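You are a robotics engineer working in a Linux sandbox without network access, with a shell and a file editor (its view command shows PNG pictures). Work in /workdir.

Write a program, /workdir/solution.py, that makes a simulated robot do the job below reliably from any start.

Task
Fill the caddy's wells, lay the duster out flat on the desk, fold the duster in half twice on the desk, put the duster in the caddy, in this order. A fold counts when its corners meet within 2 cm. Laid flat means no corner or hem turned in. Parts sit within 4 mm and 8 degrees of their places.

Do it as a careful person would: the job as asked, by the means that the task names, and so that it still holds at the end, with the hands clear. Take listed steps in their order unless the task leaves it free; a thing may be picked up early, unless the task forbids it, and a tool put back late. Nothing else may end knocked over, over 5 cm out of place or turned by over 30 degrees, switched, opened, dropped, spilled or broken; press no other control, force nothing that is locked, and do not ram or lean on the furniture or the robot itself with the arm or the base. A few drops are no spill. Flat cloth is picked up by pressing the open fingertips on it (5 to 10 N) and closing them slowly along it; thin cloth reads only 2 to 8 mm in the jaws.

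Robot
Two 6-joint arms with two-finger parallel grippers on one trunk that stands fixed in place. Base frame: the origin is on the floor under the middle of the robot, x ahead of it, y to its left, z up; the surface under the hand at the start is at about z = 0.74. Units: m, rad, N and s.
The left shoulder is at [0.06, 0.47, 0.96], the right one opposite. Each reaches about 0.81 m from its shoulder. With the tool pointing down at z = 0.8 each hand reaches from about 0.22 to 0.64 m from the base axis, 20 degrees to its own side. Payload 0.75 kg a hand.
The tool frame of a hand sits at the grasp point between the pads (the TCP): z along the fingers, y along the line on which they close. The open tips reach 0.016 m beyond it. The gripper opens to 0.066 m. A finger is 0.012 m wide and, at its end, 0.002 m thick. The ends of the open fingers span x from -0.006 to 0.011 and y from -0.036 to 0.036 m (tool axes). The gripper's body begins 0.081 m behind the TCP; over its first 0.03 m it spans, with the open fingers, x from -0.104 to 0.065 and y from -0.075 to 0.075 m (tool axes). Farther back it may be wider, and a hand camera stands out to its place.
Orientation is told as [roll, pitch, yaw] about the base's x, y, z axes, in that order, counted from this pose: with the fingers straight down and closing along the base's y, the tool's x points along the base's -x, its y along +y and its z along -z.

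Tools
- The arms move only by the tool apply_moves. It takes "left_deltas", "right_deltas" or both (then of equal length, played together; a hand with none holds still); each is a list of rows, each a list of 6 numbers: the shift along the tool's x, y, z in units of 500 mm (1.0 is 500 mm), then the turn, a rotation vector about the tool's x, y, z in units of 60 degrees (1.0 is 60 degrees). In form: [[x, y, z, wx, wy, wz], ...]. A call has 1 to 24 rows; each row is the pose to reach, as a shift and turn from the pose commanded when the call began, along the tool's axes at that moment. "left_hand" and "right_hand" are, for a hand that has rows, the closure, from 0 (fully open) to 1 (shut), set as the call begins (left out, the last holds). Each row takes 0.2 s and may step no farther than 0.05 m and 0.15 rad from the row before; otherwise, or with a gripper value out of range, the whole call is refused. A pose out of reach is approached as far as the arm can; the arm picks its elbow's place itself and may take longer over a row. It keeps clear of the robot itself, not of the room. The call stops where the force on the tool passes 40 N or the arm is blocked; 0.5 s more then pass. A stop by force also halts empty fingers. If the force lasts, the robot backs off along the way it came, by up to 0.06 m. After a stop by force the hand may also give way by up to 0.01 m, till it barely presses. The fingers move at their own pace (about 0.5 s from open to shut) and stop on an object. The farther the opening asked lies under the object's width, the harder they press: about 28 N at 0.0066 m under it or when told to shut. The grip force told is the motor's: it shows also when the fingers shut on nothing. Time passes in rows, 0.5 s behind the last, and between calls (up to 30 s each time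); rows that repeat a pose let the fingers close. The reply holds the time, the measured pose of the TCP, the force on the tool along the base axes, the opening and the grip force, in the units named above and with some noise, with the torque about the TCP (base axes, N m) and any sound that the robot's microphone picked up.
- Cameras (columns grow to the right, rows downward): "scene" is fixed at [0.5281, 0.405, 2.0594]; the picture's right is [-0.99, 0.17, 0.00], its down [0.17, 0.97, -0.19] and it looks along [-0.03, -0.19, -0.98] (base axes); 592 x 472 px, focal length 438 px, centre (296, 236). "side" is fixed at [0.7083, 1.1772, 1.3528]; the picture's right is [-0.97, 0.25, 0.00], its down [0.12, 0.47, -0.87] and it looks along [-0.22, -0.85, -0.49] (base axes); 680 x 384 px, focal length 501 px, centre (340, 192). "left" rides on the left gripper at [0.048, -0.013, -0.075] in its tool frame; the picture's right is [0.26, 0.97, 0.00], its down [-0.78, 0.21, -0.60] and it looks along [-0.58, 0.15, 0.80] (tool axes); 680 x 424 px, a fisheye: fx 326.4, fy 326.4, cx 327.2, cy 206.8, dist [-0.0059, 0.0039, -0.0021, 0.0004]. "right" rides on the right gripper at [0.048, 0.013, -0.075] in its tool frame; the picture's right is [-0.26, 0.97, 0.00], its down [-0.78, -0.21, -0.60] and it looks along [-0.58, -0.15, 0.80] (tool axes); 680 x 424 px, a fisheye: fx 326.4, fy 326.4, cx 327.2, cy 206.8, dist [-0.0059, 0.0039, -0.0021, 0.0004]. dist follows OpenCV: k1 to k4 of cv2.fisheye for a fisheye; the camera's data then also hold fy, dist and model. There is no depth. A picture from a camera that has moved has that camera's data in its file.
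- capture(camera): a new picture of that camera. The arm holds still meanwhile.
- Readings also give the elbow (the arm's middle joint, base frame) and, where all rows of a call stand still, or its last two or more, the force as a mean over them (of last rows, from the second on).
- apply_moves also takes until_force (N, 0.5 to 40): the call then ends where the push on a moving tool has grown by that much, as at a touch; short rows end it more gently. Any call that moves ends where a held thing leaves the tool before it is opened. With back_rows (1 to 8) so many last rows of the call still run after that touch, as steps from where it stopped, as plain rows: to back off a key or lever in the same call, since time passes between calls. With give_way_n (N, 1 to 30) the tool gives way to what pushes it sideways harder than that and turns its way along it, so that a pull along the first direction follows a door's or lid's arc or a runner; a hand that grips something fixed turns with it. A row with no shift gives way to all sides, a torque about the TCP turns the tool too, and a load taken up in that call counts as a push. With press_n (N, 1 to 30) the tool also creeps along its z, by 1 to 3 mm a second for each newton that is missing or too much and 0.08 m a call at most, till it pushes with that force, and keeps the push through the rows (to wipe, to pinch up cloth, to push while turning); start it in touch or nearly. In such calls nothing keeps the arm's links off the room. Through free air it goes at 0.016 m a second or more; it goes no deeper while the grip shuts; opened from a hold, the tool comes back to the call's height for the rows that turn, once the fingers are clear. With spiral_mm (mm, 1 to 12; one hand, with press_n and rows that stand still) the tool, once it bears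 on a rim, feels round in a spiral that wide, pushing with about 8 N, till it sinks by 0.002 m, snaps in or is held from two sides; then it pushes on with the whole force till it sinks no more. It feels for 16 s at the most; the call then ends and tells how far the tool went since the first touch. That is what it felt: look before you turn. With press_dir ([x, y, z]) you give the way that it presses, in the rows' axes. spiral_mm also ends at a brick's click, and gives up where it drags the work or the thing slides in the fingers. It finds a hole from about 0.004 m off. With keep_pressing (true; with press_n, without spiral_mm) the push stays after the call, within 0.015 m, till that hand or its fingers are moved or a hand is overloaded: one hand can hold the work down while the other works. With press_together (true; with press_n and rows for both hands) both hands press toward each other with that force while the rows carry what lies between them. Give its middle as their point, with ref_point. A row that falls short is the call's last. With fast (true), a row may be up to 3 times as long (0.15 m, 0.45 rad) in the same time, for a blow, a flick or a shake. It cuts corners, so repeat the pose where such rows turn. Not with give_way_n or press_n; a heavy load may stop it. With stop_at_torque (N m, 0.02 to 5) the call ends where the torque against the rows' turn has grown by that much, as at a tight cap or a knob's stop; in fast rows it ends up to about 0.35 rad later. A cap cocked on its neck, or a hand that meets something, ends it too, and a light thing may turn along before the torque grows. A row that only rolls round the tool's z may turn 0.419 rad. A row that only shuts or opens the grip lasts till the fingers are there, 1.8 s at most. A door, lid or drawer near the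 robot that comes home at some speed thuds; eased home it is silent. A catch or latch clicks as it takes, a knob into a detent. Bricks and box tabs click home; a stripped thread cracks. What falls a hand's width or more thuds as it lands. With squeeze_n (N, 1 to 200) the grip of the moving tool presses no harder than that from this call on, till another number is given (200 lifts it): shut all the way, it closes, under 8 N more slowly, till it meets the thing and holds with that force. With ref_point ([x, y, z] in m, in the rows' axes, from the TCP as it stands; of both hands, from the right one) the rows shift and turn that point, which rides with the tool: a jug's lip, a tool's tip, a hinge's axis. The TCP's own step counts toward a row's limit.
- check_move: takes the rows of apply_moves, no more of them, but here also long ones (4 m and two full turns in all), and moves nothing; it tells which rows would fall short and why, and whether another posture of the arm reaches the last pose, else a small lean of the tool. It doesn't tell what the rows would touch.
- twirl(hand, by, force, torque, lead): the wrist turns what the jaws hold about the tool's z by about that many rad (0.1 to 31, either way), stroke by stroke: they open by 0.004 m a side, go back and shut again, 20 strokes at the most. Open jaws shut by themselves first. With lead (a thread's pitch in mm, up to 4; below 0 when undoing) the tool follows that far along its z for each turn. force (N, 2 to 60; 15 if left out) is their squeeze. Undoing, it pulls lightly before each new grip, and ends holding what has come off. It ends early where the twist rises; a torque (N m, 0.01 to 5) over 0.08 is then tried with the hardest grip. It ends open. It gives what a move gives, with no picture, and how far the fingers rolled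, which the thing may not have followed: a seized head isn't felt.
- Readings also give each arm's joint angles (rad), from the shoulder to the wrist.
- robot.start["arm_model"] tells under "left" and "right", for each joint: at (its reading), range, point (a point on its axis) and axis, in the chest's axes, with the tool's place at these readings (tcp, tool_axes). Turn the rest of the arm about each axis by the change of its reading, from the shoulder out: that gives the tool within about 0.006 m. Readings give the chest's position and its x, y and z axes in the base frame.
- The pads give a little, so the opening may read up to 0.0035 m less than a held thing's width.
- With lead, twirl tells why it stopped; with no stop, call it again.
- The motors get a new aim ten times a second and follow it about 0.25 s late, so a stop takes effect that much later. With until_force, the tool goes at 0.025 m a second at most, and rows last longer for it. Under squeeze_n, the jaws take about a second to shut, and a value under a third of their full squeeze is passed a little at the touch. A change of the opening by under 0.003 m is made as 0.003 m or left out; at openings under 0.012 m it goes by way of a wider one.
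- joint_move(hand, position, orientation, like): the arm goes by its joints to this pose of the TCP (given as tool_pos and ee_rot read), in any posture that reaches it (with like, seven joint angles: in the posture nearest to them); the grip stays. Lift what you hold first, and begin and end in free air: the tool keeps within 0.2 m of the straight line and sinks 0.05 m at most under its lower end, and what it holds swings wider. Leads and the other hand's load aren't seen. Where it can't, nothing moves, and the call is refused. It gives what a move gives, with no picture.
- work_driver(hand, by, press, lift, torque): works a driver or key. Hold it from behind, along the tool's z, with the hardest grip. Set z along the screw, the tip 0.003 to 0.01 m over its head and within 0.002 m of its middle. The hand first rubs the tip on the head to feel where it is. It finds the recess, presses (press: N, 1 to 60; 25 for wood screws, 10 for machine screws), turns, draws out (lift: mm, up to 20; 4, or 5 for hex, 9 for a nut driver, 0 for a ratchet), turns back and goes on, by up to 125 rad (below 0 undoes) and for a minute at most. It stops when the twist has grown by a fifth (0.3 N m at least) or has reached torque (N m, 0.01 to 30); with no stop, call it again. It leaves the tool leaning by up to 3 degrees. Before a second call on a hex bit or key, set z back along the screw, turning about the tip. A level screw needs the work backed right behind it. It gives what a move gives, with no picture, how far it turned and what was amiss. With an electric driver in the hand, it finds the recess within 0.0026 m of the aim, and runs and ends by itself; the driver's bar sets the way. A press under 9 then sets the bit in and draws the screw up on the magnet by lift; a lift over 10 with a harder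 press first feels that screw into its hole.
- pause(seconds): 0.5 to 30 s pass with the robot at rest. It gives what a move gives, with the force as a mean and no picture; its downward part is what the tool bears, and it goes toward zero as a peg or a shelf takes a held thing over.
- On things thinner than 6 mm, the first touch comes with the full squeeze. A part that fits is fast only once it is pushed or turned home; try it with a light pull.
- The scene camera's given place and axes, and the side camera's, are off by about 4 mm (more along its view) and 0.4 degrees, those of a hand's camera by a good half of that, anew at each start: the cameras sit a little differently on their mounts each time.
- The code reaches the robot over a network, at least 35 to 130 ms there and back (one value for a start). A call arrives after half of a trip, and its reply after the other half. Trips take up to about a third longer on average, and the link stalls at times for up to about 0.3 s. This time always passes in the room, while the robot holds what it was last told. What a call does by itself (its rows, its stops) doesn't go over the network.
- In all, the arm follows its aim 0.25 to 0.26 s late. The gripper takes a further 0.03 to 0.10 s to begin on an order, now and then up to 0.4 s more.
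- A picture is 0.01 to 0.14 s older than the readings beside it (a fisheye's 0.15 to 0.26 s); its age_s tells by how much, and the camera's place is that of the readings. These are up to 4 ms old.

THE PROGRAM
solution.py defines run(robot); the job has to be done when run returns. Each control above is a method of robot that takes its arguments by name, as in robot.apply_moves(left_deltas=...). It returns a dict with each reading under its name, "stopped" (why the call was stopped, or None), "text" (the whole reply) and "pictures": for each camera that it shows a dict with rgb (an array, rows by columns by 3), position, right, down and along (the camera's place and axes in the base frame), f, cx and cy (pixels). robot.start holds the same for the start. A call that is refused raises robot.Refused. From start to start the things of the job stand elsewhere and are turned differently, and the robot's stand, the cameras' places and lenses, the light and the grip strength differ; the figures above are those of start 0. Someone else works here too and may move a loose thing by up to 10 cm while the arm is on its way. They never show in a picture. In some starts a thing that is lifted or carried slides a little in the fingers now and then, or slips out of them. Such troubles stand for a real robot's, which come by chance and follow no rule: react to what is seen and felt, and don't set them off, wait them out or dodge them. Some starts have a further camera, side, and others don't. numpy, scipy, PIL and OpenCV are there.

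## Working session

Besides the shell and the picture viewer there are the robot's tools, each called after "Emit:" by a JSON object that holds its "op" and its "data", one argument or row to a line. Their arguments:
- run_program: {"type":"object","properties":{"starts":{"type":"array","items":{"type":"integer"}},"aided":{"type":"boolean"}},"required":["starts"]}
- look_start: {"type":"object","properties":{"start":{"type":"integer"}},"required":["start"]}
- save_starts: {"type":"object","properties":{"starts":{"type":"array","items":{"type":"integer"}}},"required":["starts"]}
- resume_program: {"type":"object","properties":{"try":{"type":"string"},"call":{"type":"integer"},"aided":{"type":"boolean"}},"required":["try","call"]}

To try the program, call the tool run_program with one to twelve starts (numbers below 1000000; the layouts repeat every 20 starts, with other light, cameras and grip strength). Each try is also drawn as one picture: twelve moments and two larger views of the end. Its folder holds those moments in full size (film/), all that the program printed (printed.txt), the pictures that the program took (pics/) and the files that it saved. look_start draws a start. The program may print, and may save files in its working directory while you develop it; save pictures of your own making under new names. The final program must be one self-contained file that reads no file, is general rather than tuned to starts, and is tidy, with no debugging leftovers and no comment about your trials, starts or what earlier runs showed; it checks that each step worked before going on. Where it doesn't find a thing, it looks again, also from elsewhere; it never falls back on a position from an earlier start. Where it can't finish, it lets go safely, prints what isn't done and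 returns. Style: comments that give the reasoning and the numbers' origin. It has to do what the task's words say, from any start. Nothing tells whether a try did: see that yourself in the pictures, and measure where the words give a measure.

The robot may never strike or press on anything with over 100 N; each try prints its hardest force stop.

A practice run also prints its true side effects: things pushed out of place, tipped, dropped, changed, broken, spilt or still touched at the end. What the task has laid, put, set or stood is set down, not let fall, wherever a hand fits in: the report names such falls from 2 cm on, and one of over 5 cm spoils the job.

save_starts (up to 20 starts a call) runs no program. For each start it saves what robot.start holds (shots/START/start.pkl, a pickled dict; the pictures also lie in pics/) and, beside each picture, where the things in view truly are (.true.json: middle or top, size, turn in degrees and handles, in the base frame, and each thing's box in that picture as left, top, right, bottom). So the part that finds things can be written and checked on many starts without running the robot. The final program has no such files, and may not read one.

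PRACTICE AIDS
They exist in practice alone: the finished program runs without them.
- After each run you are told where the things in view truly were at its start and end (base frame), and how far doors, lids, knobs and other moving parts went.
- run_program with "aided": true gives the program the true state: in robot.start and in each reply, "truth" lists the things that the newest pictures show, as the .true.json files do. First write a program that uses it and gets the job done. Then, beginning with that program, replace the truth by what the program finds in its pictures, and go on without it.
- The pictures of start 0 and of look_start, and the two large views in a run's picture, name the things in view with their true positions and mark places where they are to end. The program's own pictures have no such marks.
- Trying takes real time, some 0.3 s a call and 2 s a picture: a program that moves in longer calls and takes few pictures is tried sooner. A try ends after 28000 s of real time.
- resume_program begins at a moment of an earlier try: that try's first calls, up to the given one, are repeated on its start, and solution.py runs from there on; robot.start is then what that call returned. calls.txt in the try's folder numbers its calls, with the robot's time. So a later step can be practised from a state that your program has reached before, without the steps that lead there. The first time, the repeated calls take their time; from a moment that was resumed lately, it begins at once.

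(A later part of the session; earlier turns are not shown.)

```bash
cd /workdir && cat src/60_caddy.py src/65_fill.py
```

```text
# ---------------------------------------------------------------------------------------------
# Shifting the caddy. Its wells may lie beyond the arms' reach, and it may stand where the hands
# need room for the duster. It is slid by a wall of its tray, and put back in the end.
# ---------------------------------------------------------------------------------------------
FLAT_Y = 0.125                              # the duster is laid out about here, where both hands reach
WALL_GRIPS = ([(x, -0.1363, 0.0) for x in (-0.07, 0, 0.07)]         # x, y and the wall's heading
              + [(x, y, np.pi / 2) for x in (-0.1233, 0.1233) for y in (-0.09, -0.04, 0.005)])
WALL_OPENING = 0.032
EASY_REACH = 0.6                            # from the shoulder, with the fingers straight down


def spots_of(places, points):
    """Where points of the caddy are when it stands at each of these (x, y, yaw)."""
    spots = np.exp(1j * places[:, 2:]) * (np.asarray(points) @ [1, 1j])
    return np.stack([spots.real, spots.imag], -1) + places[:, None, :2]


def room_at(places, points):
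    """How far the nearest of these points is from the caddy at each of these places."""
    local = ((points @ [1, 1j]) - (places[:, :2] @ [1, 1j])[:, None]) * np.exp(-1j * places[:, 2:])
    out = np.abs(np.stack([local.real, local.imag], -1)) - CADDY_SIZE[:2] / 2
    return (norm(np.maximum(out, 0)) + np.minimum(out.max(-1), 0)).min(1)


class Porter(Worker):
    def caddy_goal(self, cost_of):
        """The best place that the caddy can be slid to without touching anything (or None).

        A cost of 1 is worth 0.1 m or 45 degrees of sliding, and so is sliding it at all.
        """
        now, desk = self.survey.caddy, self.survey.desk
        moves = lattice((-20, -20, -18), (20, 20, 18), 1) * [0.02, 0.02, np.pi / 18]
        corners = spots_of(now + moves, rectangle((0, 0), CADDY_SIZE[:2])) - desk[:2]
        # It may jut out a little over the desk's right end; the wall behind it mustn't touch.
        fits = ((corners > -DESK_SIZE / 2 - [0, 0.07]) & (corners < DESK_SIZE / 2 - 0.01)).all((1, 2))
        fits &= corners[..., 0].min(1) + desk[0] > STAND_FRONT + 0.03
        fits &= self.holdable(now + moves, [self.right], EASY_REACH - 0.015)
        cost = cost_of(now + moves) + np.where(
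            moves.any(1), np.where(fits, 1, np.inf) + norm(moves[:, :2]) / 0.1 + np.abs(moves[:, 2]) / 0.8, 0)
        order = np.argsort(cost)[:min(4000, np.isfinite(cost).sum())]
        points = [thing.filling(thing.pose)[:, :2] for thing in self.others() if not thing.in_well]
        points = np.vstack(points + [self.cloth.points[::10] if self.cloth.found else np.zeros((1, 2))])
        points = np.unique(np.round(points / 0.008), axis=0) * 0.008
        if not len(order):
            return None
        # It strays by up to 2 cm from its way, so nothing may come nearer than it is or than that.
        ways = [now + part * moves[order] for part in np.linspace(0, 1, 13)]
        room = np.min([np.where(self.holdable(places, self.body.arms, EASY_REACH + 0.04 * (k < 5)),
                                room_at(places, points), -1) for k, places in enumerate(ways)], 0)
        room[~moves[order].any(1)] = 1
        cost = cost[order] + np.where(room < min(0.02, room_at(now[None], points)[0] - 0.002), np.inf,
                                      np.maximum(0.045 - room, 0) / 0.025)
        return now + moves[order[cost.argmin()]] if np.isfinite(cost.min()) else None

    @staticmethod
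    def holdable(places, arms, reach):
        grips = spots_of(places, np.array(WALL_GRIPS)[:, :2])
        return np.min([norm(grips - arm.shoulder[:2]).min(1) for arm in arms], 0) < reach

    @staticmethod
    def in_the_way(places):
        """Whether the caddy would stand where the duster or the right hand has to go. At the far
        right corner the hand leans back, with its camera low; the filled wells stand higher."""
        right = FLAT_Y - DUSTER_SIDE / 2
        hem, back = lattice((0.28, right), (0.7, right + 0.2), 0.04), np.array([[0.56, right - 0.04]])
        wells = spots_of(places, [middle for middle, _ in WELLS.values()])
        return ((room_at(places, hem) < 0.05) | (room_at(places, back) < 0.08)
                | (wells[..., 1].max(1) > right - 0.14) | (norm(wells - back).min(1) < 0.16))

    def wall_grip(self, places):
        """The arm and the grip (in the caddy's frame) that last longest along these places."""
        move, options = places[-1] - places[0], []
        twist = 0.7 * np.clip(move[2] / 0.3, -1, 1)
        things = [(thing.in_well, thing) for thing in self.others()]
        for arm, (x, y, along), flip, lean in itertools.product(
                self.body.arms, WALL_GRIPS, (0, np.pi), (0, 0.25, -0.25, 0.5, -0.5)):
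            grip = pose([x, y, CADDY_SIZE[2] - 0.003], tool_axes(along + flip, lean))
            first = on_desk(places[0]) @ grip
            if not arm.reaches(shifted(first, UP * 0.05), first):
                continue
            count, last = 0, first
            for place in places:
                hands = [twisted(on_desk(place) @ grip, twist * part) for part in (0, 1)]
                back = on_desk(places[0]) @ inverse(on_desk(place))     # what rides along stays put
                points = hand_points(WALL_OPENING)
                if not arm.reaches(last, *hands) or clearance(points, hands, [STAND]) < 0.01 or any(
                        clearance(points, [back @ hand if rides else hand for hand in hands], [thing]) < 0.008
                        for rides, thing in things):
                    break
                count, last = count + 1, hands[0]
            # The grip is little more than a pivot: it does best in line with the way, and pulling.
            lever = about_z(places[0][2])[:2, :2] @ [x, y]
            strain = abs(lever @ left_of(move)) * 30 - lever @ move[:2] * 10
            options.append((-count + abs(lean) + strain + 0.3 * (lean < 0), count, arm, grip))
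        options = [option for option in options if option[1] > 1]
        return min(options, key=lambda option: option[0])[1:] if options else None

    def stroke(self, goal):
        """Slide the caddy toward a place as far as one grip allows."""
        now = self.survey.caddy
        move = goal - now
        places = np.linspace(now, goal, int(np.ceil(max(norm(move[:2]) / 0.03, abs(move[2]) / 0.17))) + 1)
        choice = self.wall_grip(places)
        if choice is None:
            raise Trouble("no hand can take hold of the caddy")
        count, arm, grip = choice
        self.body.grip({arm: WALL_OPENING})
        self.travel(arm, shifted(on_desk(now) @ grip, UP * 0.05))
        if not self.see_caddy(arm, 0.004).fitted or norm(self.survey.caddy - now) > 0.06:
            return
        self.body.settle({arm: shifted(on_desk(self.survey.caddy) @ grip, UP * 0.025)}, 0.002)
        self.body.go({arm: on_desk(self.survey.caddy) @ grip}, step=0.015, rest=1)
        if arm.pose[2, 3] < RIM_Z + 0.006:  # else a finger has come down on the wall
            self.body.grip({arm: 0}, rows=2, squeeze_n=200)
            self.drag_caddy(arm, grip, list(places[1:count]) + [places[count - 1]] * 3)
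        self.body.grip({arm: WALL_OPENING})
        self.rise(arm, RIM_Z + 0.06)

    def drag_caddy(self, arm, grip, places):
        """The pads are narrow, so the caddy turns only once the hand is twisted well ahead of it."""
        twist, along = 0.0, unit(np.cross(UP, grip[:3, 1]))
        for place in places:
            hand = twisted(on_desk(place) @ grip, twist)
            if not arm.reaches(arm.pose, hand) or arm.width < 0.001:
                return
            stopped = self.body.go({arm: hand}, step=0.015, rest=1)
            # Guess its place from where the hand is, and let the scene camera correct that.
            yaw = place[2] - 0.3 * (place[2] - self.survey.caddy[2])
            self.survey.reset("caddy", np.r_[(arm.pose[:3, 3] - about_z(yaw) @ grip[:3, 3])[:2], yaw],
                              [0.01, 0.01, 0.1])
            shot = self.survey.shoot()
            shot.hide(self.others())
            if not self.survey.fit(shot, 12) or (stopped and "force" in stopped):
                return
            slid = carry(inverse(on_desk(self.survey.caddy)), arm.pose[:3, 3]) - grip[:3, 3]
            miss = wrap(place[2] - self.survey.caddy[2])
            if norm(slid) > 0.025 or abs(miss) > 0.35 or (np.all(place == places[-1]) and abs(miss) < 0.035):
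                return
            place_along = along * (slid @ along)
            grip, twist = shifted(grip, 0.7 * place_along), np.clip(twist + 1.2 * miss, -0.9, 0.9)

    def slide_caddy(self, goal, within=0.012):
        """The goal's yaw tells the way round. Tells whether the caddy got there."""
        turned_so_far = self.survey.caddy[2]
        for strokes in range(8):
            turned_so_far += wrap(self.survey.caddy[2] - turned_so_far)
            move = np.r_[goal[:2] - self.survey.caddy[:2], goal[2] - turned_so_far]
            there = norm(move[:2]) < within and abs(move[2]) < 6 * within
            if there or strokes == 7:
                return there
            self.stroke(self.survey.caddy + move)
            self.overview()


def twisted(where, angle):
    return pose(where[:3, 3], about_z(angle) @ where[:3, :3])


# ---------------------------------------------------------------------------------------------
# Filling the wells. They leave only 1.2 mm of play and have no chamfer, so each thing is lined up
# in the picture of the hand that holds it.
# ---------------------------------------------------------------------------------------------
BEFORE = pose(-UP * 0.06)                   # the last look before a grasp is from here


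class Filler(Porter):
    def examine(self, thing, point):
        """Look closely at a spot. If the thing is there, note how it stands or lies."""
        arm = min(self.body.arms, key=lambda arm: norm(point - arm.shoulder) + 0.25 * (arm is self.left))
        in_tray = np.all(np.abs(carry(inverse(on_desk(self.survey.caddy)), point)[:2]) < CADDY_SIZE[:2] / 2)
        thing.pose = None
        for back, yaw in ((0.07, 0.0), (0.0, 0.8)):
            shot = self.look(arm, np.r_[point[:2], RIM_Z], back, 0.23, yaw, 12, in_tray)
            if norm(point[:2] - self.well(thing)[:2, 3]) < 0.03 and self.seated(thing, shot):
                return True
            where, share = thing.search(shot, point, DESK_Z + CADDY_FLOOR * in_tray)
            if share > 0.68:
                thing.pose, thing.at_rest = where, True
            if share > 0.68 or share < 0.3:
                break
        return thing.pose is not None

    def take_stock(self):
        """See where everything is, and look closely at what isn't where it was."""
        shot = self.overview()
        for thing in self.things:
            if thing.in_well:
                continue
            spots = thing.spots(shot, self.survey.desk)
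            if thing.pose is not None:
                last = carry(thing.pose, thing.parts[0][1].mean(0))
                if any(norm((spot - last)[:2]) < 0.025 for spot in spots[:2]) and thing.at_rest:
                    continue
                spots.insert(1, last)
            if not any(self.examine(thing, spot) for spot in spots) and not self.hunt(thing):
                raise Trouble(f"the {thing.name} isn't to be seen")

    def hunt(self, thing):
        """Search the desk with the hands' cameras."""
        for arm, x, y in ((self.right, 0.4, -0.4), (self.right, 0.4, -0.1), (self.right, 0.65, -0.25),
                          (self.left, 0.45, 0.15), (self.left, 0.5, 0.45)):
            shot = self.look(arm, np.array([x, y, DESK_Z]), 0.08, 0.42, 0.0)
            if any(self.examine(thing, spot) for spot in thing.spots(shot, self.survey.desk)[:2]):
                return True
            self.park(self.left, self.right)
        return False

    def grasps(self, thing, arm, leans):
        """(cost, grasp in the thing's frame, width there) of all that this arm can do now."""
        solids, found = self.obstacles(thing), []
        for yaw in np.arange(0, 2 * np.pi, np.pi / 12 if thing.is_round else np.pi / 2):
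            width = 2 * thing.parts[-1][1][:, 0].max() if thing.is_round else abs(
                left_of(toward(yaw))) @ thing.size[:2]
            points = hand_points(min(width + 0.026, FULL_OPENING))
            for lean, back in itertools.product(leans, (0, 0.008)):
                grasp = pose(UP * thing.hold, tool_axes(yaw, lean)) @ pose(-UP * back)
                hand = thing.pose @ grasp
                way = [shifted(hand @ BEFORE, UP * 0.03), hand @ BEFORE, between(hand @ BEFORE, hand, 0.5),
                       hand, shifted(hand, UP * 0.03), shifted(hand, UP * 0.06)]
                if hand[2, 2] > -0.45 or abs(hand[2, 1]) > 0.3 or not arm.reaches(*way):
                    continue
                room = min(clearance(points, way, solids), clearance(HAND_BODY, way, [thing, DESK]),
                           clearance(points, [hand], [DESK]) + 0.005)
                if room > 0.005:
                    found.append((self.strain(arm, hand, room) + 0.5 * abs(lean) + 30 * back
                                  + 10 * width, grasp, width))
        return sorted(found, key=lambda entry: entry[0])

    @staticmethod
    def strain(arm, hand, room):
        """A pose costs the more, the tighter the room, the straighter the elbow and the farther the
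        wrist is rolled."""
        joints = arm.solve(hand)
        return max(0.02 - room, 0) * 40 + max(0.75 - joints[2], 0) + 0.05 * joints[5] ** 2

    def way_between(self, arm, thing, grasp, hand, goal, least=0.01):
        """The lowest clear way for a held thing: if it slips out, it doesn't fall far."""
        points = np.vstack([hand_points(0.04), thing.filling(inverse(grasp))])
        for z in (RIM_Z + 0.018, 0.84, 0.88):
            ends = [arm.over(end, z + end[2, 3] - thing.filling(end @ inverse(grasp))[:, 2].min())
                    for end in (hand, goal)]
            if ends[0] is None or ends[1] is None:
                return None
            way = arm.arc(*ends, step=0.025)
            if clearance(points, way, self.obstacles(thing) + [DESK]) > least:
                return line(hand, ends[0], 0.015) + way + line(ends[1], goal, 0.02)
        return None

    def plan_move(self, thing, goals, leans):
        """The cheapest (arm, grasp, width, goal) that takes a thing to one of the (cost, pose)."""
        solids, plans = self.obstacles(thing), []
        for arm in self.body.arms:
            near = [(cost, goal) for cost, goal in goals if norm((goal[:3, 3] - arm.shoulder)[:2]) < 0.76]
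            for cost, grasp, width in self.grasps(thing, arm, leans)[:40] if near else []:
                if plans and cost > min(plan[0] for plan in plans) + 0.2:
                    break
                for extra, goal in near:
                    way = [shifted(goal @ grasp, UP * z) for z in (0.05, 0.025, 0)]
                    if arm.reaches(*way):
                        room = min(clearance(hand_points(width + 0.012), way, solids) + 0.006,
                                   clearance(HAND_BODY, way, solids + [DESK]))
                        if room > 0.005:
                            plans.append((cost + extra + self.strain(arm, way[-1], room), arm, grasp, width, goal))
        for _, arm, grasp, width, goal in sorted(plans, key=lambda plan: plan[0])[:30]:
            if self.way_between(arm, thing, grasp, thing.pose @ grasp, shifted(goal @ grasp, UP * 0.05)):
                return arm, grasp, width, goal
        return None

    def plan_to_well(self, thing, leans):
        yaws = np.arange(0, 2 * np.pi, np.pi / 12 if thing.is_round else np.pi)
        return self.plan_move(thing, [(0, twisted(self.well(thing), yaw)) for yaw in yaws], leans)

    def plan_to_desk(self, thing):
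        """To a free spot in easy reach of the right hand, clear of where the caddy may turn."""
        desk = self.survey.desk
        spots = lattice((0.29, -0.6, DESK_Z), (0.56, 0.06, DESK_Z), 0.03)
        room = np.min([solid.distance(spots + UP * 0.02) for solid in self.others(thing)]
                      + [norm(spots[:, :2] - self.survey.caddy[:2]) - 0.21,
                         (DESK_SIZE / 2 - np.abs(spots[:, :2] - desk[:2])).min(1) + 0.02]
                      + [norm(spots[:, None, :2] - self.cloth.points).min(1)] * self.cloth.found, 0)
        out = norm((spots - self.right.shoulder)[:, :2])
        costs = 3 * norm(spots - thing.pose[:3, 3]) + 30 * np.maximum(0.09 - room, 0)
        costs[(room < 0.055) | (out < 0.3) | (out > EASY_REACH - 0.02)] = np.inf
        best = [k for k in np.argsort(costs) if np.isfinite(costs[k])]
        return self.plan_move(thing, [(costs[k], pose(spots[k], about_z(yaw))) for k in best[:6] + best[6::5]
                                      for yaw in np.arange(0, 2 * np.pi, np.pi / 4)],
                              np.arange(-1.2, 1.3, 0.15))

    def pick(self, arm, thing, grasp, width):
        """Tells whether the thing is in the fingers."""
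        self.body.grip({arm: min(width + 0.026, FULL_OPENING)})
        self.travel(arm, thing.pose @ grasp @ BEFORE)
        for before in (True, False):
            shot = self.survey.shoot(arm)
            shot.hide(self.others(thing))
            where, share = thing.fit_resting(shot, thing.pose, 30 if before else 12)
            moved = gap(where, thing.pose)[0]
            if share < 0.55 or not arm.reaches(where @ grasp):
                thing.pose = None
                return False
            # The play in the gears shifts camera and fingers alike, so aim by the picture.
            thing.pose, aim = where, arm.pose @ inverse(self.survey.hand(shot)) @ where @ grasp
            if before and moved > 0.004:
                self.body.go({arm: aim @ BEFORE})
            self.body.settle({arm: aim}, 0.0015, 2, step=0.02)
        self.body.grip({arm: 0}, rows=2, squeeze_n=200)
        if thing.name == "dry sponge":
            thing.squash = 1 + np.abs(grasp[:3, 1]).round() * (arm.width / width - 1)
        thing.held, thing.held_width, thing.at_rest = inverse(grasp), arm.width, False
        return arm.width > 0.3 * width

    def see_held(self, arm, thing, shot):
        """Where the held thing is. It may have slid or swung between the pads."""
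        if arm.width < 0.5 * thing.held_width:
            return None
        shot.hide(self.others(thing))
        hand, best = self.survey.hand(shot), (None, 0.45)
        for slide, swing in [(0, 0)] + list(itertools.product((0, 0.008, 0.018), (0, 0.2, -0.2))):
            where, share = thing.fit(shot, hand @ nudge([0, 0, slide, 0, swing, 0]) @ thing.held, hand,
                                     (0.004, 0.002, 0.004, 0.015, 0.05, 0.02), 20, 0.18)
            best = max(best, (where, share), key=lambda fit: fit[1])
            if best[1] > 0.8:
                break
        if best[0] is not None:
            thing.pose, thing.held = best[0], inverse(hand) @ best[0]
        return best[0]

    def bring(self, arm, thing, goal):
        """Carry the held thing to a pose. Tells whether it is still in the fingers."""
        grasp = inverse(thing.held)
        way = (self.way_between(arm, thing, grasp, arm.pose, goal @ grasp)
               or self.way_between(arm, thing, grasp, arm.pose, goal @ grasp, 0.0))
        stopped = self.body.follow({arm: way}, rest=1) if way else "no way"
        thing.pose = arm.pose @ thing.held
        return not stopped and arm.width > 0.5 * thing.held_width

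    def aim_held(self, arm, thing, seen, goal, z):
        """The tool pose that stands the held thing upright over its goal, with its foot at z."""
        spin = heading((seen[:3, :3] @ goal[:3, :3].T)[:2, 0])
        goal = twisted(goal, spin if thing.is_round else np.pi * np.round(spin / np.pi))
        return shifted(goal, UP * (z - goal[2, 3])) @ inverse(seen) @ arm.pose

    def insert(self, arm, thing):
        """From just over its well, put the held thing in. Tells whether it went down all the way."""
        for attempt in range(4):
            for step in range(6):
                shot = self.see_caddy(arm, 0.001 if step else 0.003)
                seen = self.see_held(arm, thing, shot)
                if seen is None or not shot.fitted:
                    return False
                aim = self.aim_held(arm, thing, seen, self.well(thing), RIM_Z + 0.005)
                miss = carry(aim @ inverse(arm.pose), carry(seen, block(thing.size * [0.7, 0.7, 0]))) - carry(
                    seen, block(thing.size * [0.7, 0.7, 0]))
                self.trace(thing, seen, miss, shot)
                if not arm.reaches(aim) or norm(miss).max() > 0.04:
                    return False
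                if norm(miss[:, :2]).max() < 0.0006 + 0.0002 * step and norm(miss).max() < 0.004:
                    break
                self.body.sink(arm, aim)
            down = shifted(aim, -UP * 0.016)
            self.body.follow({arm: line(aim, down, 0.004)}, rest=1)
            if arm.pose[2, 3] < down[2, 3] + 0.005:
                thing.in_well = True
                floor = self.aim_held(arm, thing, arm.pose @ thing.held, self.well(thing), DESK_Z + CADDY_FLOOR)
                floor = shifted(down, UP * (floor[2, 3] - down[2, 3] - 0.001))
                self.body.follow({arm: line(down, floor, 0.007)}, rest=1)
                seen = self.see_held(arm, thing, self.survey.shoot(arm))
                if seen is None or seen[2, 3] < DESK_Z + CADDY_FLOOR + 0.012:
                    return True             # if it has left the fingers, it can only have gone down
                thing.in_well = False
            self.body.sink(arm, aim)
        return False

    def release(self, arm, thing, width):
        self.body.grip({arm: min(width + 0.012, FULL_OPENING)}, rows=2)
        thing.squash = np.ones(3)
        self.rise(arm, arm.pose[2, 3] + 0.06)

    def seated(self, thing, shot):
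        """Note whether a hand's picture shows the thing down in its well."""
        shot.hide(self.others(thing))
        thing.in_well, well = True, self.well(thing)
        where, share = thing.fit(shot, well, shifted(well, UP * 0.02), (0.002, 0.002, 0.002, 0.02, 0.02, 0.03), 12)
        self.trace(thing, where, share, shot)
        thing.in_well = share > 0.6 and gap(where, well)[0] < 0.012
        return thing.in_well

    def set_down(self, arm, thing, width, goal):
        """Stand the held thing on the desk."""
        if self.bring(arm, thing, shifted(goal, UP * 0.015)):
            seen = self.see_held(arm, thing, self.survey.shoot(arm))
            seen = thing.pose if seen is None else seen
            aim = self.aim_held(arm, thing, seen, twisted(goal, heading(seen[:2, 0]) - heading(goal[:2, 0])), DESK_Z)
            self.body.go({arm: shifted(aim, UP * 0.006)}, step=0.01)
            self.body.go({arm: shifted(aim, -UP * 0.002)}, step=0.004, rest=1)
        thing.pose = arm.pose @ thing.held
        self.release(arm, thing, width)

    def move_thing(self, thing, plan, to_well):
        arm, grasp, width, goal = plan
        stood = thing.pose
        if not self.pick(arm, thing, grasp, width):
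            self.release(arm, thing, FULL_OPENING)
        elif not to_well:
            self.set_down(arm, thing, width, goal)
        elif self.bring(arm, thing, shifted(goal, UP * 0.05)) and self.insert(arm, thing):
            self.release(arm, thing, width)
            self.seated(thing, self.see_caddy(arm, 0.002))
        elif arm.width > 0.5 * thing.held_width:
            self.set_down(arm, thing, width, stood)
        else:
            self.release(arm, thing, width)
            thing.pose = None

    def filling_place(self, limit):
        """Where the caddy should stand so that the right hand has no farther than limit to go."""
        def cost_of(places):
            wells = spots_of(places, [WELLS[thing.name][0] for thing in self.things if not thing.in_well])
            out = norm(wells - self.right.shoulder[:2]).max(1)
            return np.where(out > limit, np.inf, np.maximum(out - EASY_REACH, 0) / 0.04) + self.in_the_way(places)
        return self.caddy_goal(cost_of)

    def next_move(self):
        """(thing, plan, whether it goes into its well), or None."""
        loose = [thing for thing in self.things if not thing.in_well]
        # The hand's camera sees the foot of what it holds only at leans from 0 to about 0.35.
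        moves = [(thing, (0, 0.15, 0.3)) for thing in loose]
        # If nothing can go in from where it is, stand aside what hems the caddy in, lies or is far off.
        moves += [(thing, None) for thing in sorted(loose, key=self.off_caddy)
                  if self.off_caddy(thing) < 0.25 or thing.pose[2, 2] < 0.9
                  or norm((thing.pose[:3, 3] - self.right.shoulder)[:2]) > EASY_REACH]
        for thing, leans in moves + [(thing, (-0.15, 0.45, 0.6)) for thing in loose]:
            plan = self.plan_to_well(thing, leans) if leans else self.plan_to_desk(thing)
            if plan:
                return thing, plan, bool(leans)
        return None

    def off_caddy(self, thing):
        return norm(thing.pose[:2, 3] - self.survey.caddy[:2])

    def fill_wells(self):
        limit, placed = EASY_REACH + 0.045, False
        for _ in range(20):
            self.take_stock()
            if all(thing.in_well for thing in self.things):
                return
            goal = None if placed else self.filling_place(limit)
            if goal is not None:
                placed = True
                if np.any(goal != self.survey.caddy):
                    self.slide_caddy(goal, 0.02)
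                    continue
            move = self.next_move()
            if move:
                self.move_thing(*move)
            else:
                limit, placed = limit - 0.025, False
        raise Trouble("not all things could be put in their wells")

    def trace(self, *args):
        pass
```

```bash
cd /workdir && cat src/30_camera.py src/35_solids.py src/40_survey.py
```

```text
# ---------------------------------------------------------------------------------------------
# Pictures
# ---------------------------------------------------------------------------------------------
def sample(image, pixels, border=0.0, nearest=False):
    """The image's values at an array of (column, row)."""
    pixels = np.asarray(pixels, np.float32)
    grid = pixels if pixels.ndim == 3 else pixels.reshape(1, -1, 2)
    values = cv2.remap(image, grid, None, cv2.INTER_NEAREST if nearest else cv2.INTER_LINEAR,
                       borderValue=(border,) * 3)
    return values.reshape(pixels.shape[:-1] + image.shape[2:])


def disc(radius):
    return cv2.getStructuringElement(cv2.MORPH_ELLIPSE, (2 * radius + 1, 2 * radius + 1))


def blobs(mask, least=1):
    """The connected parts of a mask, the largest first."""
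    count, labels, stats, _ = cv2.connectedComponentsWithStats(mask.astype(np.uint8))
    order = sorted(range(1, count), key=lambda k: -stats[k, cv2.CC_STAT_AREA])
    return [labels == k for k in order if stats[k, cv2.CC_STAT_AREA] >= least]


class Shot:
    """A picture with its camera. Colours are told relative to the white desk, which takes out
    the camera's cast and exposure."""

    def __init__(self, data, arm=None):
        self.arm = arm
        self.joints = arm.joints if arm else None
        u, _, vt = np.linalg.svd(np.array([data["right"], data["down"], data["along"]]).T)
        self.given = pose(data["position"], u @ vt)
        self.pose = self.given              # the Survey puts the true pose here
        self.focus = np.array([data["f"], data.get("fy", data["f"])])
        self.centre = np.array([data["cx"], data["cy"]]) - 0.5
        self.bend = data["dist"] if data.get("model") == "fisheye" else None
        rgb = cv2.GaussianBlur(np.asarray(data["rgb"], np.float32), (0, 0), 0.8) + 3
        self.colour = rgb / self.desk_colour(rgb)
        red, green, blue = cv2.split(self.colour)
        self.light = green
        self.white = np.minimum(np.minimum(red, green), blue)
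        self.teal_depth = green - red
        self.teal = (green - red) / (green + red)
        self.yellow = (green - blue) / (green + blue)
        self.teal_light = np.where(cv2.erode(self.teal, disc(1)) > 0.12, green, np.nan).astype(np.float32)
        # The robot is near black and without hue, as is the border of a fisheye's picture.
        most = np.maximum(np.maximum(red, green), blue)
        black = ((most < 0.42) & (most - self.white < 0.02 + 0.16 * most)).astype(np.uint8)
        black = cv2.morphologyEx(black, cv2.MORPH_OPEN, disc(3 if arm else 2))
        self.hidden = self.robot = cv2.dilate(black, disc(3 if arm else 2))

    def hide(self, things):
        """Take no edges from where these things are in the picture."""
        self.hidden = self.robot.copy()
        for thing in things:
            if thing.pose is not None:
                for points, _, inward in thing.outlines(thing.pose, self.pose[:3, 3]):
                    if ((points - self.pose[:3, 3]) @ self.pose[:3, 2]).min() > 0:
                        cv2.fillPoly(self.hidden, [np.int32(self.project(points - 0.002 * inward))], 1)

    def desk_colour(self, rgb):
        """Of all that lies where the desk is, the desk has the brightest weakest channel."""
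        rows, columns = np.mgrid[0:rgb.shape[0]:4, 0:rgb.shape[1]:4]
        places = self.on_plane(np.dstack([columns, rows]), DESK_Z)
        there = (np.abs(places[..., 0] - 0.55) < 0.35) & (np.abs(places[..., 1] - 0.05) < 0.6)
        colours = rgb[::4, ::4][there] if there.sum() > 300 else rgb.reshape(-1, 3)
        weakest = colours.min(axis=1)
        return np.median(colours[weakest > 0.78 * np.percentile(weakest, 96)], axis=0)

    def lens(self, angle):
        square = angle * angle
        k = self.bend
        return 1 + square * (k[0] + square * (k[1] + square * (k[2] + square * k[3])))

    def project(self, points, camera=None):
        camera = self.pose if camera is None else camera
        seen = (points - camera[:3, 3]) @ camera[:3, :3]
        if self.bend is None:
            scale = 1 / np.maximum(seen[..., 2], 1e-3)
        else:
            radius = norm(seen[..., :2]) + 1e-12
            angle = np.arctan2(radius, seen[..., 2])
            scale = angle * self.lens(np.minimum(angle, 1.6)) / radius
        return seen[..., :2] * scale[..., None] * self.focus + self.centre

    def rays(self, pixels):
        flat = (np.asarray(pixels, float) - self.centre) / self.focus
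        radius = norm(flat)[..., None] + 1e-12
        if self.bend is None:
            angle = np.arctan(radius)
        else:
            angle = radius / self.lens(radius / self.lens(radius))
        return np.concatenate([flat / radius * np.sin(angle), np.cos(angle)], -1) @ self.pose[:3, :3].T

    def on_plane(self, pixels, z):
        rays = self.rays(pixels)
        length = (z - self.pose[2, 3]) / np.minimum(rays[..., 2], -1e-3)
        return self.pose[:3, 3] + rays * length[..., None]

    def crossings(self, image, edge, reach, least, camera=None):
        """Look across each point of an edge for the image's steepest rise along its normal.
        Where the image is NaN, nothing counts.

        Gives which points found one, the pixels where, and the normals in the picture.
        """
        points, tangents, normals = edge
        pixels = self.project(points, camera)
        across = unit(self.project(points + 1e-4 * tangents, camera) - pixels)[:, ::-1] * [1, -1]
        across *= np.sign(((self.project(points + 1e-4 * normals, camera) - pixels)
                           * across).sum(1))[:, None]
        steps = np.arange(-reach - 1.5, reach + 1.51, 0.5)
        comb = pixels[:, None] + across[:, None] * steps[None, :, None]
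        profile, hidden = sample(image, comb), sample(self.hidden, comb, 1, nearest=True)
        rise = np.where(hidden[:, 4:] | hidden[:, :-4], 0, np.nan_to_num(profile[:, 4:] - profile[:, :-4]))
        best = np.clip(rise.argmax(1), 1, rise.shape[1] - 2)
        before, peak, after = (rise[np.arange(len(best)), best + k] for k in (-1, 0, 1))
        found = (peak > least) & (before > 0) & (after > 0) & (peak >= np.maximum(before, after))
        offset = steps[best + 2] + 0.25 * (before - after) / np.minimum(before - 2 * peak + after, -1e-9)
        return found, pixels + across * offset[:, None], across

    def shows(self, points, camera=None):
        return sample(self.hidden, self.project(points, camera), 1, nearest=True) == 0


class Plan:
    """A grid on a level plane, for seeing a picture from above. Rows run along x, columns along y."""

    def __init__(self, low, high, cell):
        self.low, self.cell = np.asarray(low, float), cell
        self.xy = np.dstack(np.meshgrid(np.arange(low[0], high[0], cell),
                                        np.arange(low[1], high[1], cell), indexing="ij"))

    def view(self, shot, image, z, border=0.0):
        points = np.dstack([self.xy, np.full(self.xy.shape[:2], z)])
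        return sample(image, shot.project(points), border)

    def place(self, column_row):
        return self.low + np.asarray(column_row, float)[..., ::-1] * self.cell

    def pixel(self, xy):
        return ((np.asarray(xy)[..., :2] - self.low) / self.cell)[..., ::-1]


# An edge is three arrays: points, tangents, and normals toward the side where the image is higher.
def straight_edge(a, b, normal, step, trim=0.0):
    a, b = np.asarray(a, float), np.asarray(b, float)
    count = max(3, int(norm(b - a) / step))
    parts = trim + (1 - 2 * trim) * (np.arange(count)[:, None] + 0.5) / count
    return a + parts * (b - a), np.tile(unit(b - a), (count, 1)), np.tile(normal, (count, 1))


def joined(edges):
    return tuple(np.vstack(part) for part in zip(*edges))


def carried(matrix, edge):
    return carry(matrix, edge[0]), edge[1] @ matrix[:3, :3].T, edge[2] @ matrix[:3, :3].T


def rectangle(centre, size):
    return np.asarray(centre) + np.array([[-1, -1], [1, -1], [1, 1], [-1, 1]]) * size / 2


def rim(centre, size, z, step):
    """The rim of a round (size: one diameter) or square hole, with normals pointing outward."""
    if len(size) == 1:
        angles = np.linspace(0, 2 * np.pi, int(np.pi * size[0] / step), endpoint=False)
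        out = np.c_[np.cos(angles), np.sin(angles), 0 * angles]
        return np.r_[centre, z] + out * size[0] / 2, np.cross(UP, out), out
    corners = np.c_[rectangle(centre, size), np.full(4, z)]
    return joined(straight_edge(a, b, np.cross(unit(b - a), UP), step, 0.08)
                  for a, b in zip(corners, np.roll(corners, -1, 0)))


def box_outline(size, eye, step, least_slant):
    """The outline of a box that stands on z = 0, seen from eye, with normals pointing inward.
    Edges of a face that is seen at less than a slant are left out: it mirrors the desk."""
    half, edges = np.asarray(size) / 2, []
    middle = UP * half[2]
    for k, si, sj in itertools.product(range(3), (-1, 1), (-1, 1)):
        i, j = (k + 1) % 3, (k + 2) % 3
        out = si * np.eye(3)[i] + sj * np.eye(3)[j]
        mid, along = middle + out * half, np.eye(3)[k] * half[k]
        slants = (unit((eye - mid) * np.abs(out)) * out)[[i, j]]
        if slants.min() <= 0 and slants.max() > least_slant:
            edges.append(straight_edge(mid - along, mid + along, -out, step, 0.04))
    return joined(edges)


# ---------------------------------------------------------------------------------------------
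# Solids, for keeping the hands off what they aren't to touch
# ---------------------------------------------------------------------------------------------
def lattice(low, high, step):
    """Points that fill a box, no farther apart than step."""
    marks = [np.linspace(a, b, int(np.ceil((b - a) / step)) + 1) for a, b in zip(low, high)]
    return np.array(list(itertools.product(*marks)))


# In the tool's frame: the fingers' rail, the block beside it, the camera, and the wrist's motors.
# The outer measures are the task's; their division was read from pictures of the hand.
HAND_BODY = np.vstack([lattice((-0.033, -0.078, -0.111), (0.033, 0.078, -0.081), 0.018),
                       lattice((-0.108, -0.026, -0.111), (-0.05, 0.026, -0.081), 0.018),
                       lattice((0.035, -0.032, -0.1), (0.066, 0.032, -0.068), 0.016),
                       lattice((-0.035, -0.035, -0.23), (0.035, 0.035, -0.13), 0.035)])
# A finger is a wedge, 12 by 2 mm at its end and about 40 by 42 mm at the rail.
FINGER = np.array([(x, y, TIP_LENGTH - back) for back in np.arange(0, 0.097, 0.008)
                   for x in (-0.006 - 0.1 * back, 0.006 + 0.2 * back) for y in (0, 0.002 + 0.42 * back)])


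def hand_points(opening):
    finger = FINGER + [0, opening / 2, 0]
    return np.vstack([HAND_BODY, finger, finger * [1, -1, 1]])


class Solid:
    """A box or a cylinder. Its pose is that of its foot's middle."""

    def __init__(self, where, size, is_round=False):
        self.pose, self.size, self.is_round = where, np.asarray(size, float), is_round

    def distance(self, points):
        out = np.abs(carry(inverse(self.pose), points) - UP * self.size[2] / 2)
        if self.is_round:
            out = np.stack([norm(out[..., :2]), 0 * out[..., 0], out[..., 2]], -1)
        out = out - self.size / 2
        return norm(np.maximum(out, 0)) + np.minimum(out.max(-1), 0)


def clearance(points, poses, solids):
    """The least distance to any of the solids that points get when carried through these poses."""
    swept = np.vstack([carry(where, points) for where in poses])
    return min([solid.distance(swept).min() for solid in solids], default=1.0)


# The slab that the arms are bolted to, with 5 mm to spare.
STAND = Solid(pose([-0.105, 0, 0.78]), (0.6, 1.4, 0.14))
DESK = Solid(pose([0.6, 0, 0]), (2, 3, DESK_Z))


# ---------------------------------------------------------------------------------------------
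# The survey: where the desk and the caddy are, and how the joints and the cameras are off.
# The caddy's measures were taken from close pictures; its y axis points to the row of wells.
# ---------------------------------------------------------------------------------------------
DESK_SIZE = np.array([0.70, 1.20])
CADDY_SIZE = np.array([0.25, 0.276, 0.04])
TRAY_MIDDLE, TRAY_SIZE = np.array([0.0, -0.034]), np.array([0.243, 0.202])
CADDY_FLOOR, RIM_Z = 0.005, DESK_Z + CADDY_SIZE[2]
WELLS = {"polish bottle": ((-0.0953, 0.104), (0.0403,)), "pot brush": ((-0.0268, 0.104), (0.0523,)),
         "pumice block": ((0.0407, 0.104), (0.029, 0.049)),
         "dry sponge": ((0.1002, 0.104), (0.033, 0.058))}
STAND_FRONT, STAND_TOP = 0.19, 0.92         # the slab that the arms are bolted to
CADDY_RIMS = joined([rim(middle, size, CADDY_SIZE[2], 0.004) for middle, size in WELLS.values()]
                    + [rim(TRAY_MIDDLE, TRAY_SIZE, CADDY_SIZE[2], 0.008)])
DESK_CORNERS = np.c_[rectangle((0, 0), DESK_SIZE), np.zeros(4)]
DESK_RIM = joined(straight_edge(DESK_CORNERS[a], DESK_CORNERS[b], normal, 0.02, 0.03)
                  for a, b, normal in ((0, 3, (1, 0, 0)), (3, 2, (0, -1, 0))))


def desk_margin(desk, points):
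    """How far inside the desk's edges points lie."""
    return (DESK_SIZE / 2 - np.abs(points - desk[:2])).min(-1)


class Survey:
    """A Kalman filter over edges seen in all cameras.

    The readings are off by a few degrees, but nearly all of that is a fixed offset in each joint.
    What is left (play in the gears: about 0.8 mm and 0.25 degrees) is fitted anew for each picture.
    """
    PARTS = {"left": slice(0, 12), "right": slice(12, 24), "scene": slice(24, 30),
             "caddy": slice(30, 33), "desk": slice(33, 36), "play": slice(36, 42)}

    def __init__(self, body):
        self.body = body
        hand = [0.04, 0.04, 0.04, 0.06, 0.06, 0.06, 0.0025, 0.0025, 0.004] + [0.004] * 3
        spread = np.r_[hand, hand, 0.004, 0.004, 0.008, [0.007] * 3,
                       0.02, 0.02, 0.1, 0.02, 0.02, 0.01, np.ones(6)]
        self.state, self.doubt = np.zeros(42), np.diag(spread ** 2)
        self.mounts = {arm: inverse(arm.read) @ Shot(body.robot.start["pictures"][arm.name]).given
                       for arm in body.arms}
        for arm in body.arms:
            # The task says that the fingertips lie only some millimetres from where they are read.
            joints = arm.solve(pose([0.42, 0.2 * arm.side, 0.85], tool_axes(0)))
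            slope = np.zeros((3, 42))
            for k, step in enumerate(np.eye(6) * 1e-4):
                moved = arm.forward(joints + step) - arm.forward(joints)
                slope[:, self.PARTS[arm.name].start + k] = moved[:3, 3] / 1e-4
            self.doubt = np.linalg.inv(np.linalg.inv(self.doubt) + slope.T @ slope / 0.005 ** 2)

    @property
    def caddy(self):
        return self.state[self.PARTS["caddy"]].copy()

    @property
    def desk(self):
        return self.state[self.PARTS["desk"]].copy()

    def reset(self, part, value, spread):
        where = self.PARTS[part]
        self.state[where] = value
        self.doubt[where, :] = self.doubt[:, where] = 0
        self.doubt[where, where] = np.diag(np.square(spread))

    def loosen(self, by):
        """The caddy may have been shifted by about so much."""
        where = self.PARTS["caddy"]
        self.doubt[where, where] += np.diag(np.square([by, by, 5 * by]))

    def camera(self, shot, state):
        if shot.arm is None:
            return shot.given @ nudge(state[self.PARTS["scene"]])
        mine = state[self.PARTS[shot.arm.name]]
        return (shot.arm.correction(shot.joints, mine[:6]) @ shot.given @ nudge(mine[6:])
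                @ nudge(state[self.PARTS["play"]]))

    def hand(self, shot):
        """The tool's true pose when a hand's picture was taken."""
        return shot.pose @ inverse(self.mount(shot.arm))

    def mount(self, arm):
        """The true pose of a hand's camera in the tool's frame."""
        return self.mounts[arm] @ nudge(self.state[self.PARTS[arm.name]][6:])

    def shoot(self, arm=None):
        name = arm.name if arm else "scene"
        shot = Shot(self.body.robot.capture(camera=name)["pictures"][name], arm)
        self.reset("play", 0, [0.0008] * 3 + [0.004] * 3)
        shot.pose = self.camera(shot, self.state)
        return shot

    def sightings(self, shot, state, reach, with_caddy):
        """Edge points found in a picture: (part, points in its frame, pixels, normals), and the
        share of the caddy's edges in view that was found."""
        camera, found, tally = self.camera(shot, state), [], np.zeros(2)
        caddy, desk = on_desk(state[self.PARTS["caddy"]]), on_desk(state[self.PARTS["desk"]])
        searches = [("desk", desk, DESK_RIM, shot.white, 0.1, reach)]
        if with_caddy:
            outline = box_outline(CADDY_SIZE, carry(inverse(caddy), camera[:3, 3]), 0.007,
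                                  0.3 if shot.arm else 0)
            # A ratio of colours finds the outline from afar; a difference isn't biased by blur.
            image, least = (shot.teal, 0.035) if reach > 3 else (shot.teal_depth, 0.02)
            searches.append(("caddy", caddy, outline, image, least, reach))
            # The rims lie about 10 mm from other edges; a wider search would mistake them.
            apart = 0.01 * shot.focus[0] / (camera[2, 3] - RIM_Z)
            if reach <= max(apart, 6):
                searches.append(("caddy", caddy, CADDY_RIMS, shot.teal_light, 0.03, min(reach, apart)))
        for part, frame, edge, image, least, span in searches:
            world = carried(frame, edge)
            good, pixels, across = shot.crossings(image, world, span, least, camera)
            if part == "desk":              # the stand can hide the desk's edge and pass for it
                rise = (STAND_TOP - DESK_Z) / max(camera[2, 3] - DESK_Z, STAND_TOP - DESK_Z)
                good &= world[0][:, 0] + rise * (camera[0, 3] - world[0][:, 0]) > STAND_FRONT + 0.02
                good &= sample(shot.white, pixels + 3 * across) > 0.6
            else:
                good &= sample(shot.teal, pixels + 3 * across) > 0.12 if edge is outline else True
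                tally += [good.sum(), shot.shows(world[0], camera).sum()] if edge is outline or shot.arm else 0
            found.append((part, edge[0][good], pixels[good], across[good]))
        return found, tally[0] / max(tally[1], 12)

    def misfit(self, shot, state, found):
        camera = self.camera(shot, state)
        return np.concatenate([
            ((shot.project(carry(on_desk(state[self.PARTS[part]]), points), camera) - pixels)
             * across).sum(1) for part, points, pixels, across in found])

    def fit(self, shot, reach, with_caddy=True):
        """Fit the state to a picture, looking for edges up to reach pixels away.

        Tells whether it fitted; if not, the state is left as it was.
        """
        names = [shot.arm.name, "play"] if shot.arm else ["scene"]
        free = np.r_[tuple(self.PARTS[name] for name in names + ["caddy", "desk"])]
        known, state = np.linalg.inv(self.doubt), self.state.copy()
        spans = [span for span in (45, 30, 20, 12, 6, 4, 3, 2) if span <= reach]
        for span in spans[:1] + spans:
            found, share = self.sightings(shot, state, span, with_caddy)
            misfit = self.misfit(shot, state, found)
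            if len(misfit) < 12:
                return False
            slope = np.zeros((len(misfit), len(state)))
            for k in free:
                moved = state.copy()
                moved[k] += 1e-5
                slope[:, k] = (self.misfit(shot, moved, found) - misfit) / 1e-5
            step = np.zeros(len(state))
            for _ in range(4):
                # Strays count little. Neighbours share their errors, so each counts as 1.5 px off.
                weight = 1 / (1 + ((misfit + slope @ step) / (span / 4)) ** 2) / 1.5 ** 2
                total = known + slope.T @ (slope * weight[:, None])
                step = -np.linalg.solve(total, slope.T @ (weight * misfit) + known @ (state - self.state))
            state += step
        change = state - self.state
        shot.share = share
        if (with_caddy and share < (0.42 if shot.arm else 0.55)) or change @ known @ change > 60:
            return False
        self.state, self.doubt = state, np.linalg.inv(total)
        shot.pose = self.camera(shot, state)
        for arm in self.body.arms:
            arm.offsets = state[self.PARTS[arm.name]][:6].copy()
        return True

    def find_desk(self, shot):
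        """The desk's edge nearest to the robot and its two ends, as steps in brightness."""
        plan = Plan((0.08, -0.9), (0.9, 1.1), 0.004)
        white = np.minimum(plan.view(shot, shot.white, DESK_Z, np.nan), 0.8)
        x, y = plan.xy[:, 0, 0], plan.xy[0, :, 1]
        rise = np.nan_to_num(white[2:] - white[:-2])[:, np.abs(y - 0.1) < 0.4].mean(1)
        front = x[1 + rise[x[1:-1] < 0.45].argmax()]
        rise = np.nan_to_num(white[:, 2:] - white[:, :-2])[np.abs(x - front - 0.3) < 0.27].mean(0)
        length = int(round(DESK_SIZE[1] / plan.cell))
        right = y[1 + (rise[:-length] - rise[length:]).argmax()]
        self.reset("desk", [front + DESK_SIZE[0] / 2, right + DESK_SIZE[1] / 2, 0], [0.03, 0.03, 0.01])

    def find_caddy(self, shot):
        """The large teal patch; of its four sides, the wells' one has the dark spots."""
        plan = Plan((0.1, -0.85), (1.05, 0.8), 0.003)
        teal = plan.view(shot, shot.teal, DESK_Z + CADDY_SIZE[2] / 2) > 0.14
        teal = cv2.morphologyEx(teal.astype(np.uint8), cv2.MORPH_OPEN, disc(2))
        patches = blobs(teal, 0.5 * CADDY_SIZE[0] * CADDY_SIZE[1] / plan.cell ** 2)
        if not patches:
            return False
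        corners = cv2.boxPoints(cv2.minAreaRect(plan.xy[patches[0]].astype(np.float32)))
        spots = np.array([[*middle, CADDY_SIZE[2]] for middle, _ in WELLS.values()])
        light = cv2.GaussianBlur(shot.light, (0, 0), 1.5)
        places = [np.r_[corners.mean(0), heading(corners[1] - corners[0]) + k * np.pi / 2]
                  for k in range(4)]
        best = min(places, key=lambda place: sample(
            light, shot.project(carry(on_desk(place), spots))).sum())
        self.reset("caddy", best, [0.02, 0.02, 0.1])
        return self.fit(shot, 12)
```

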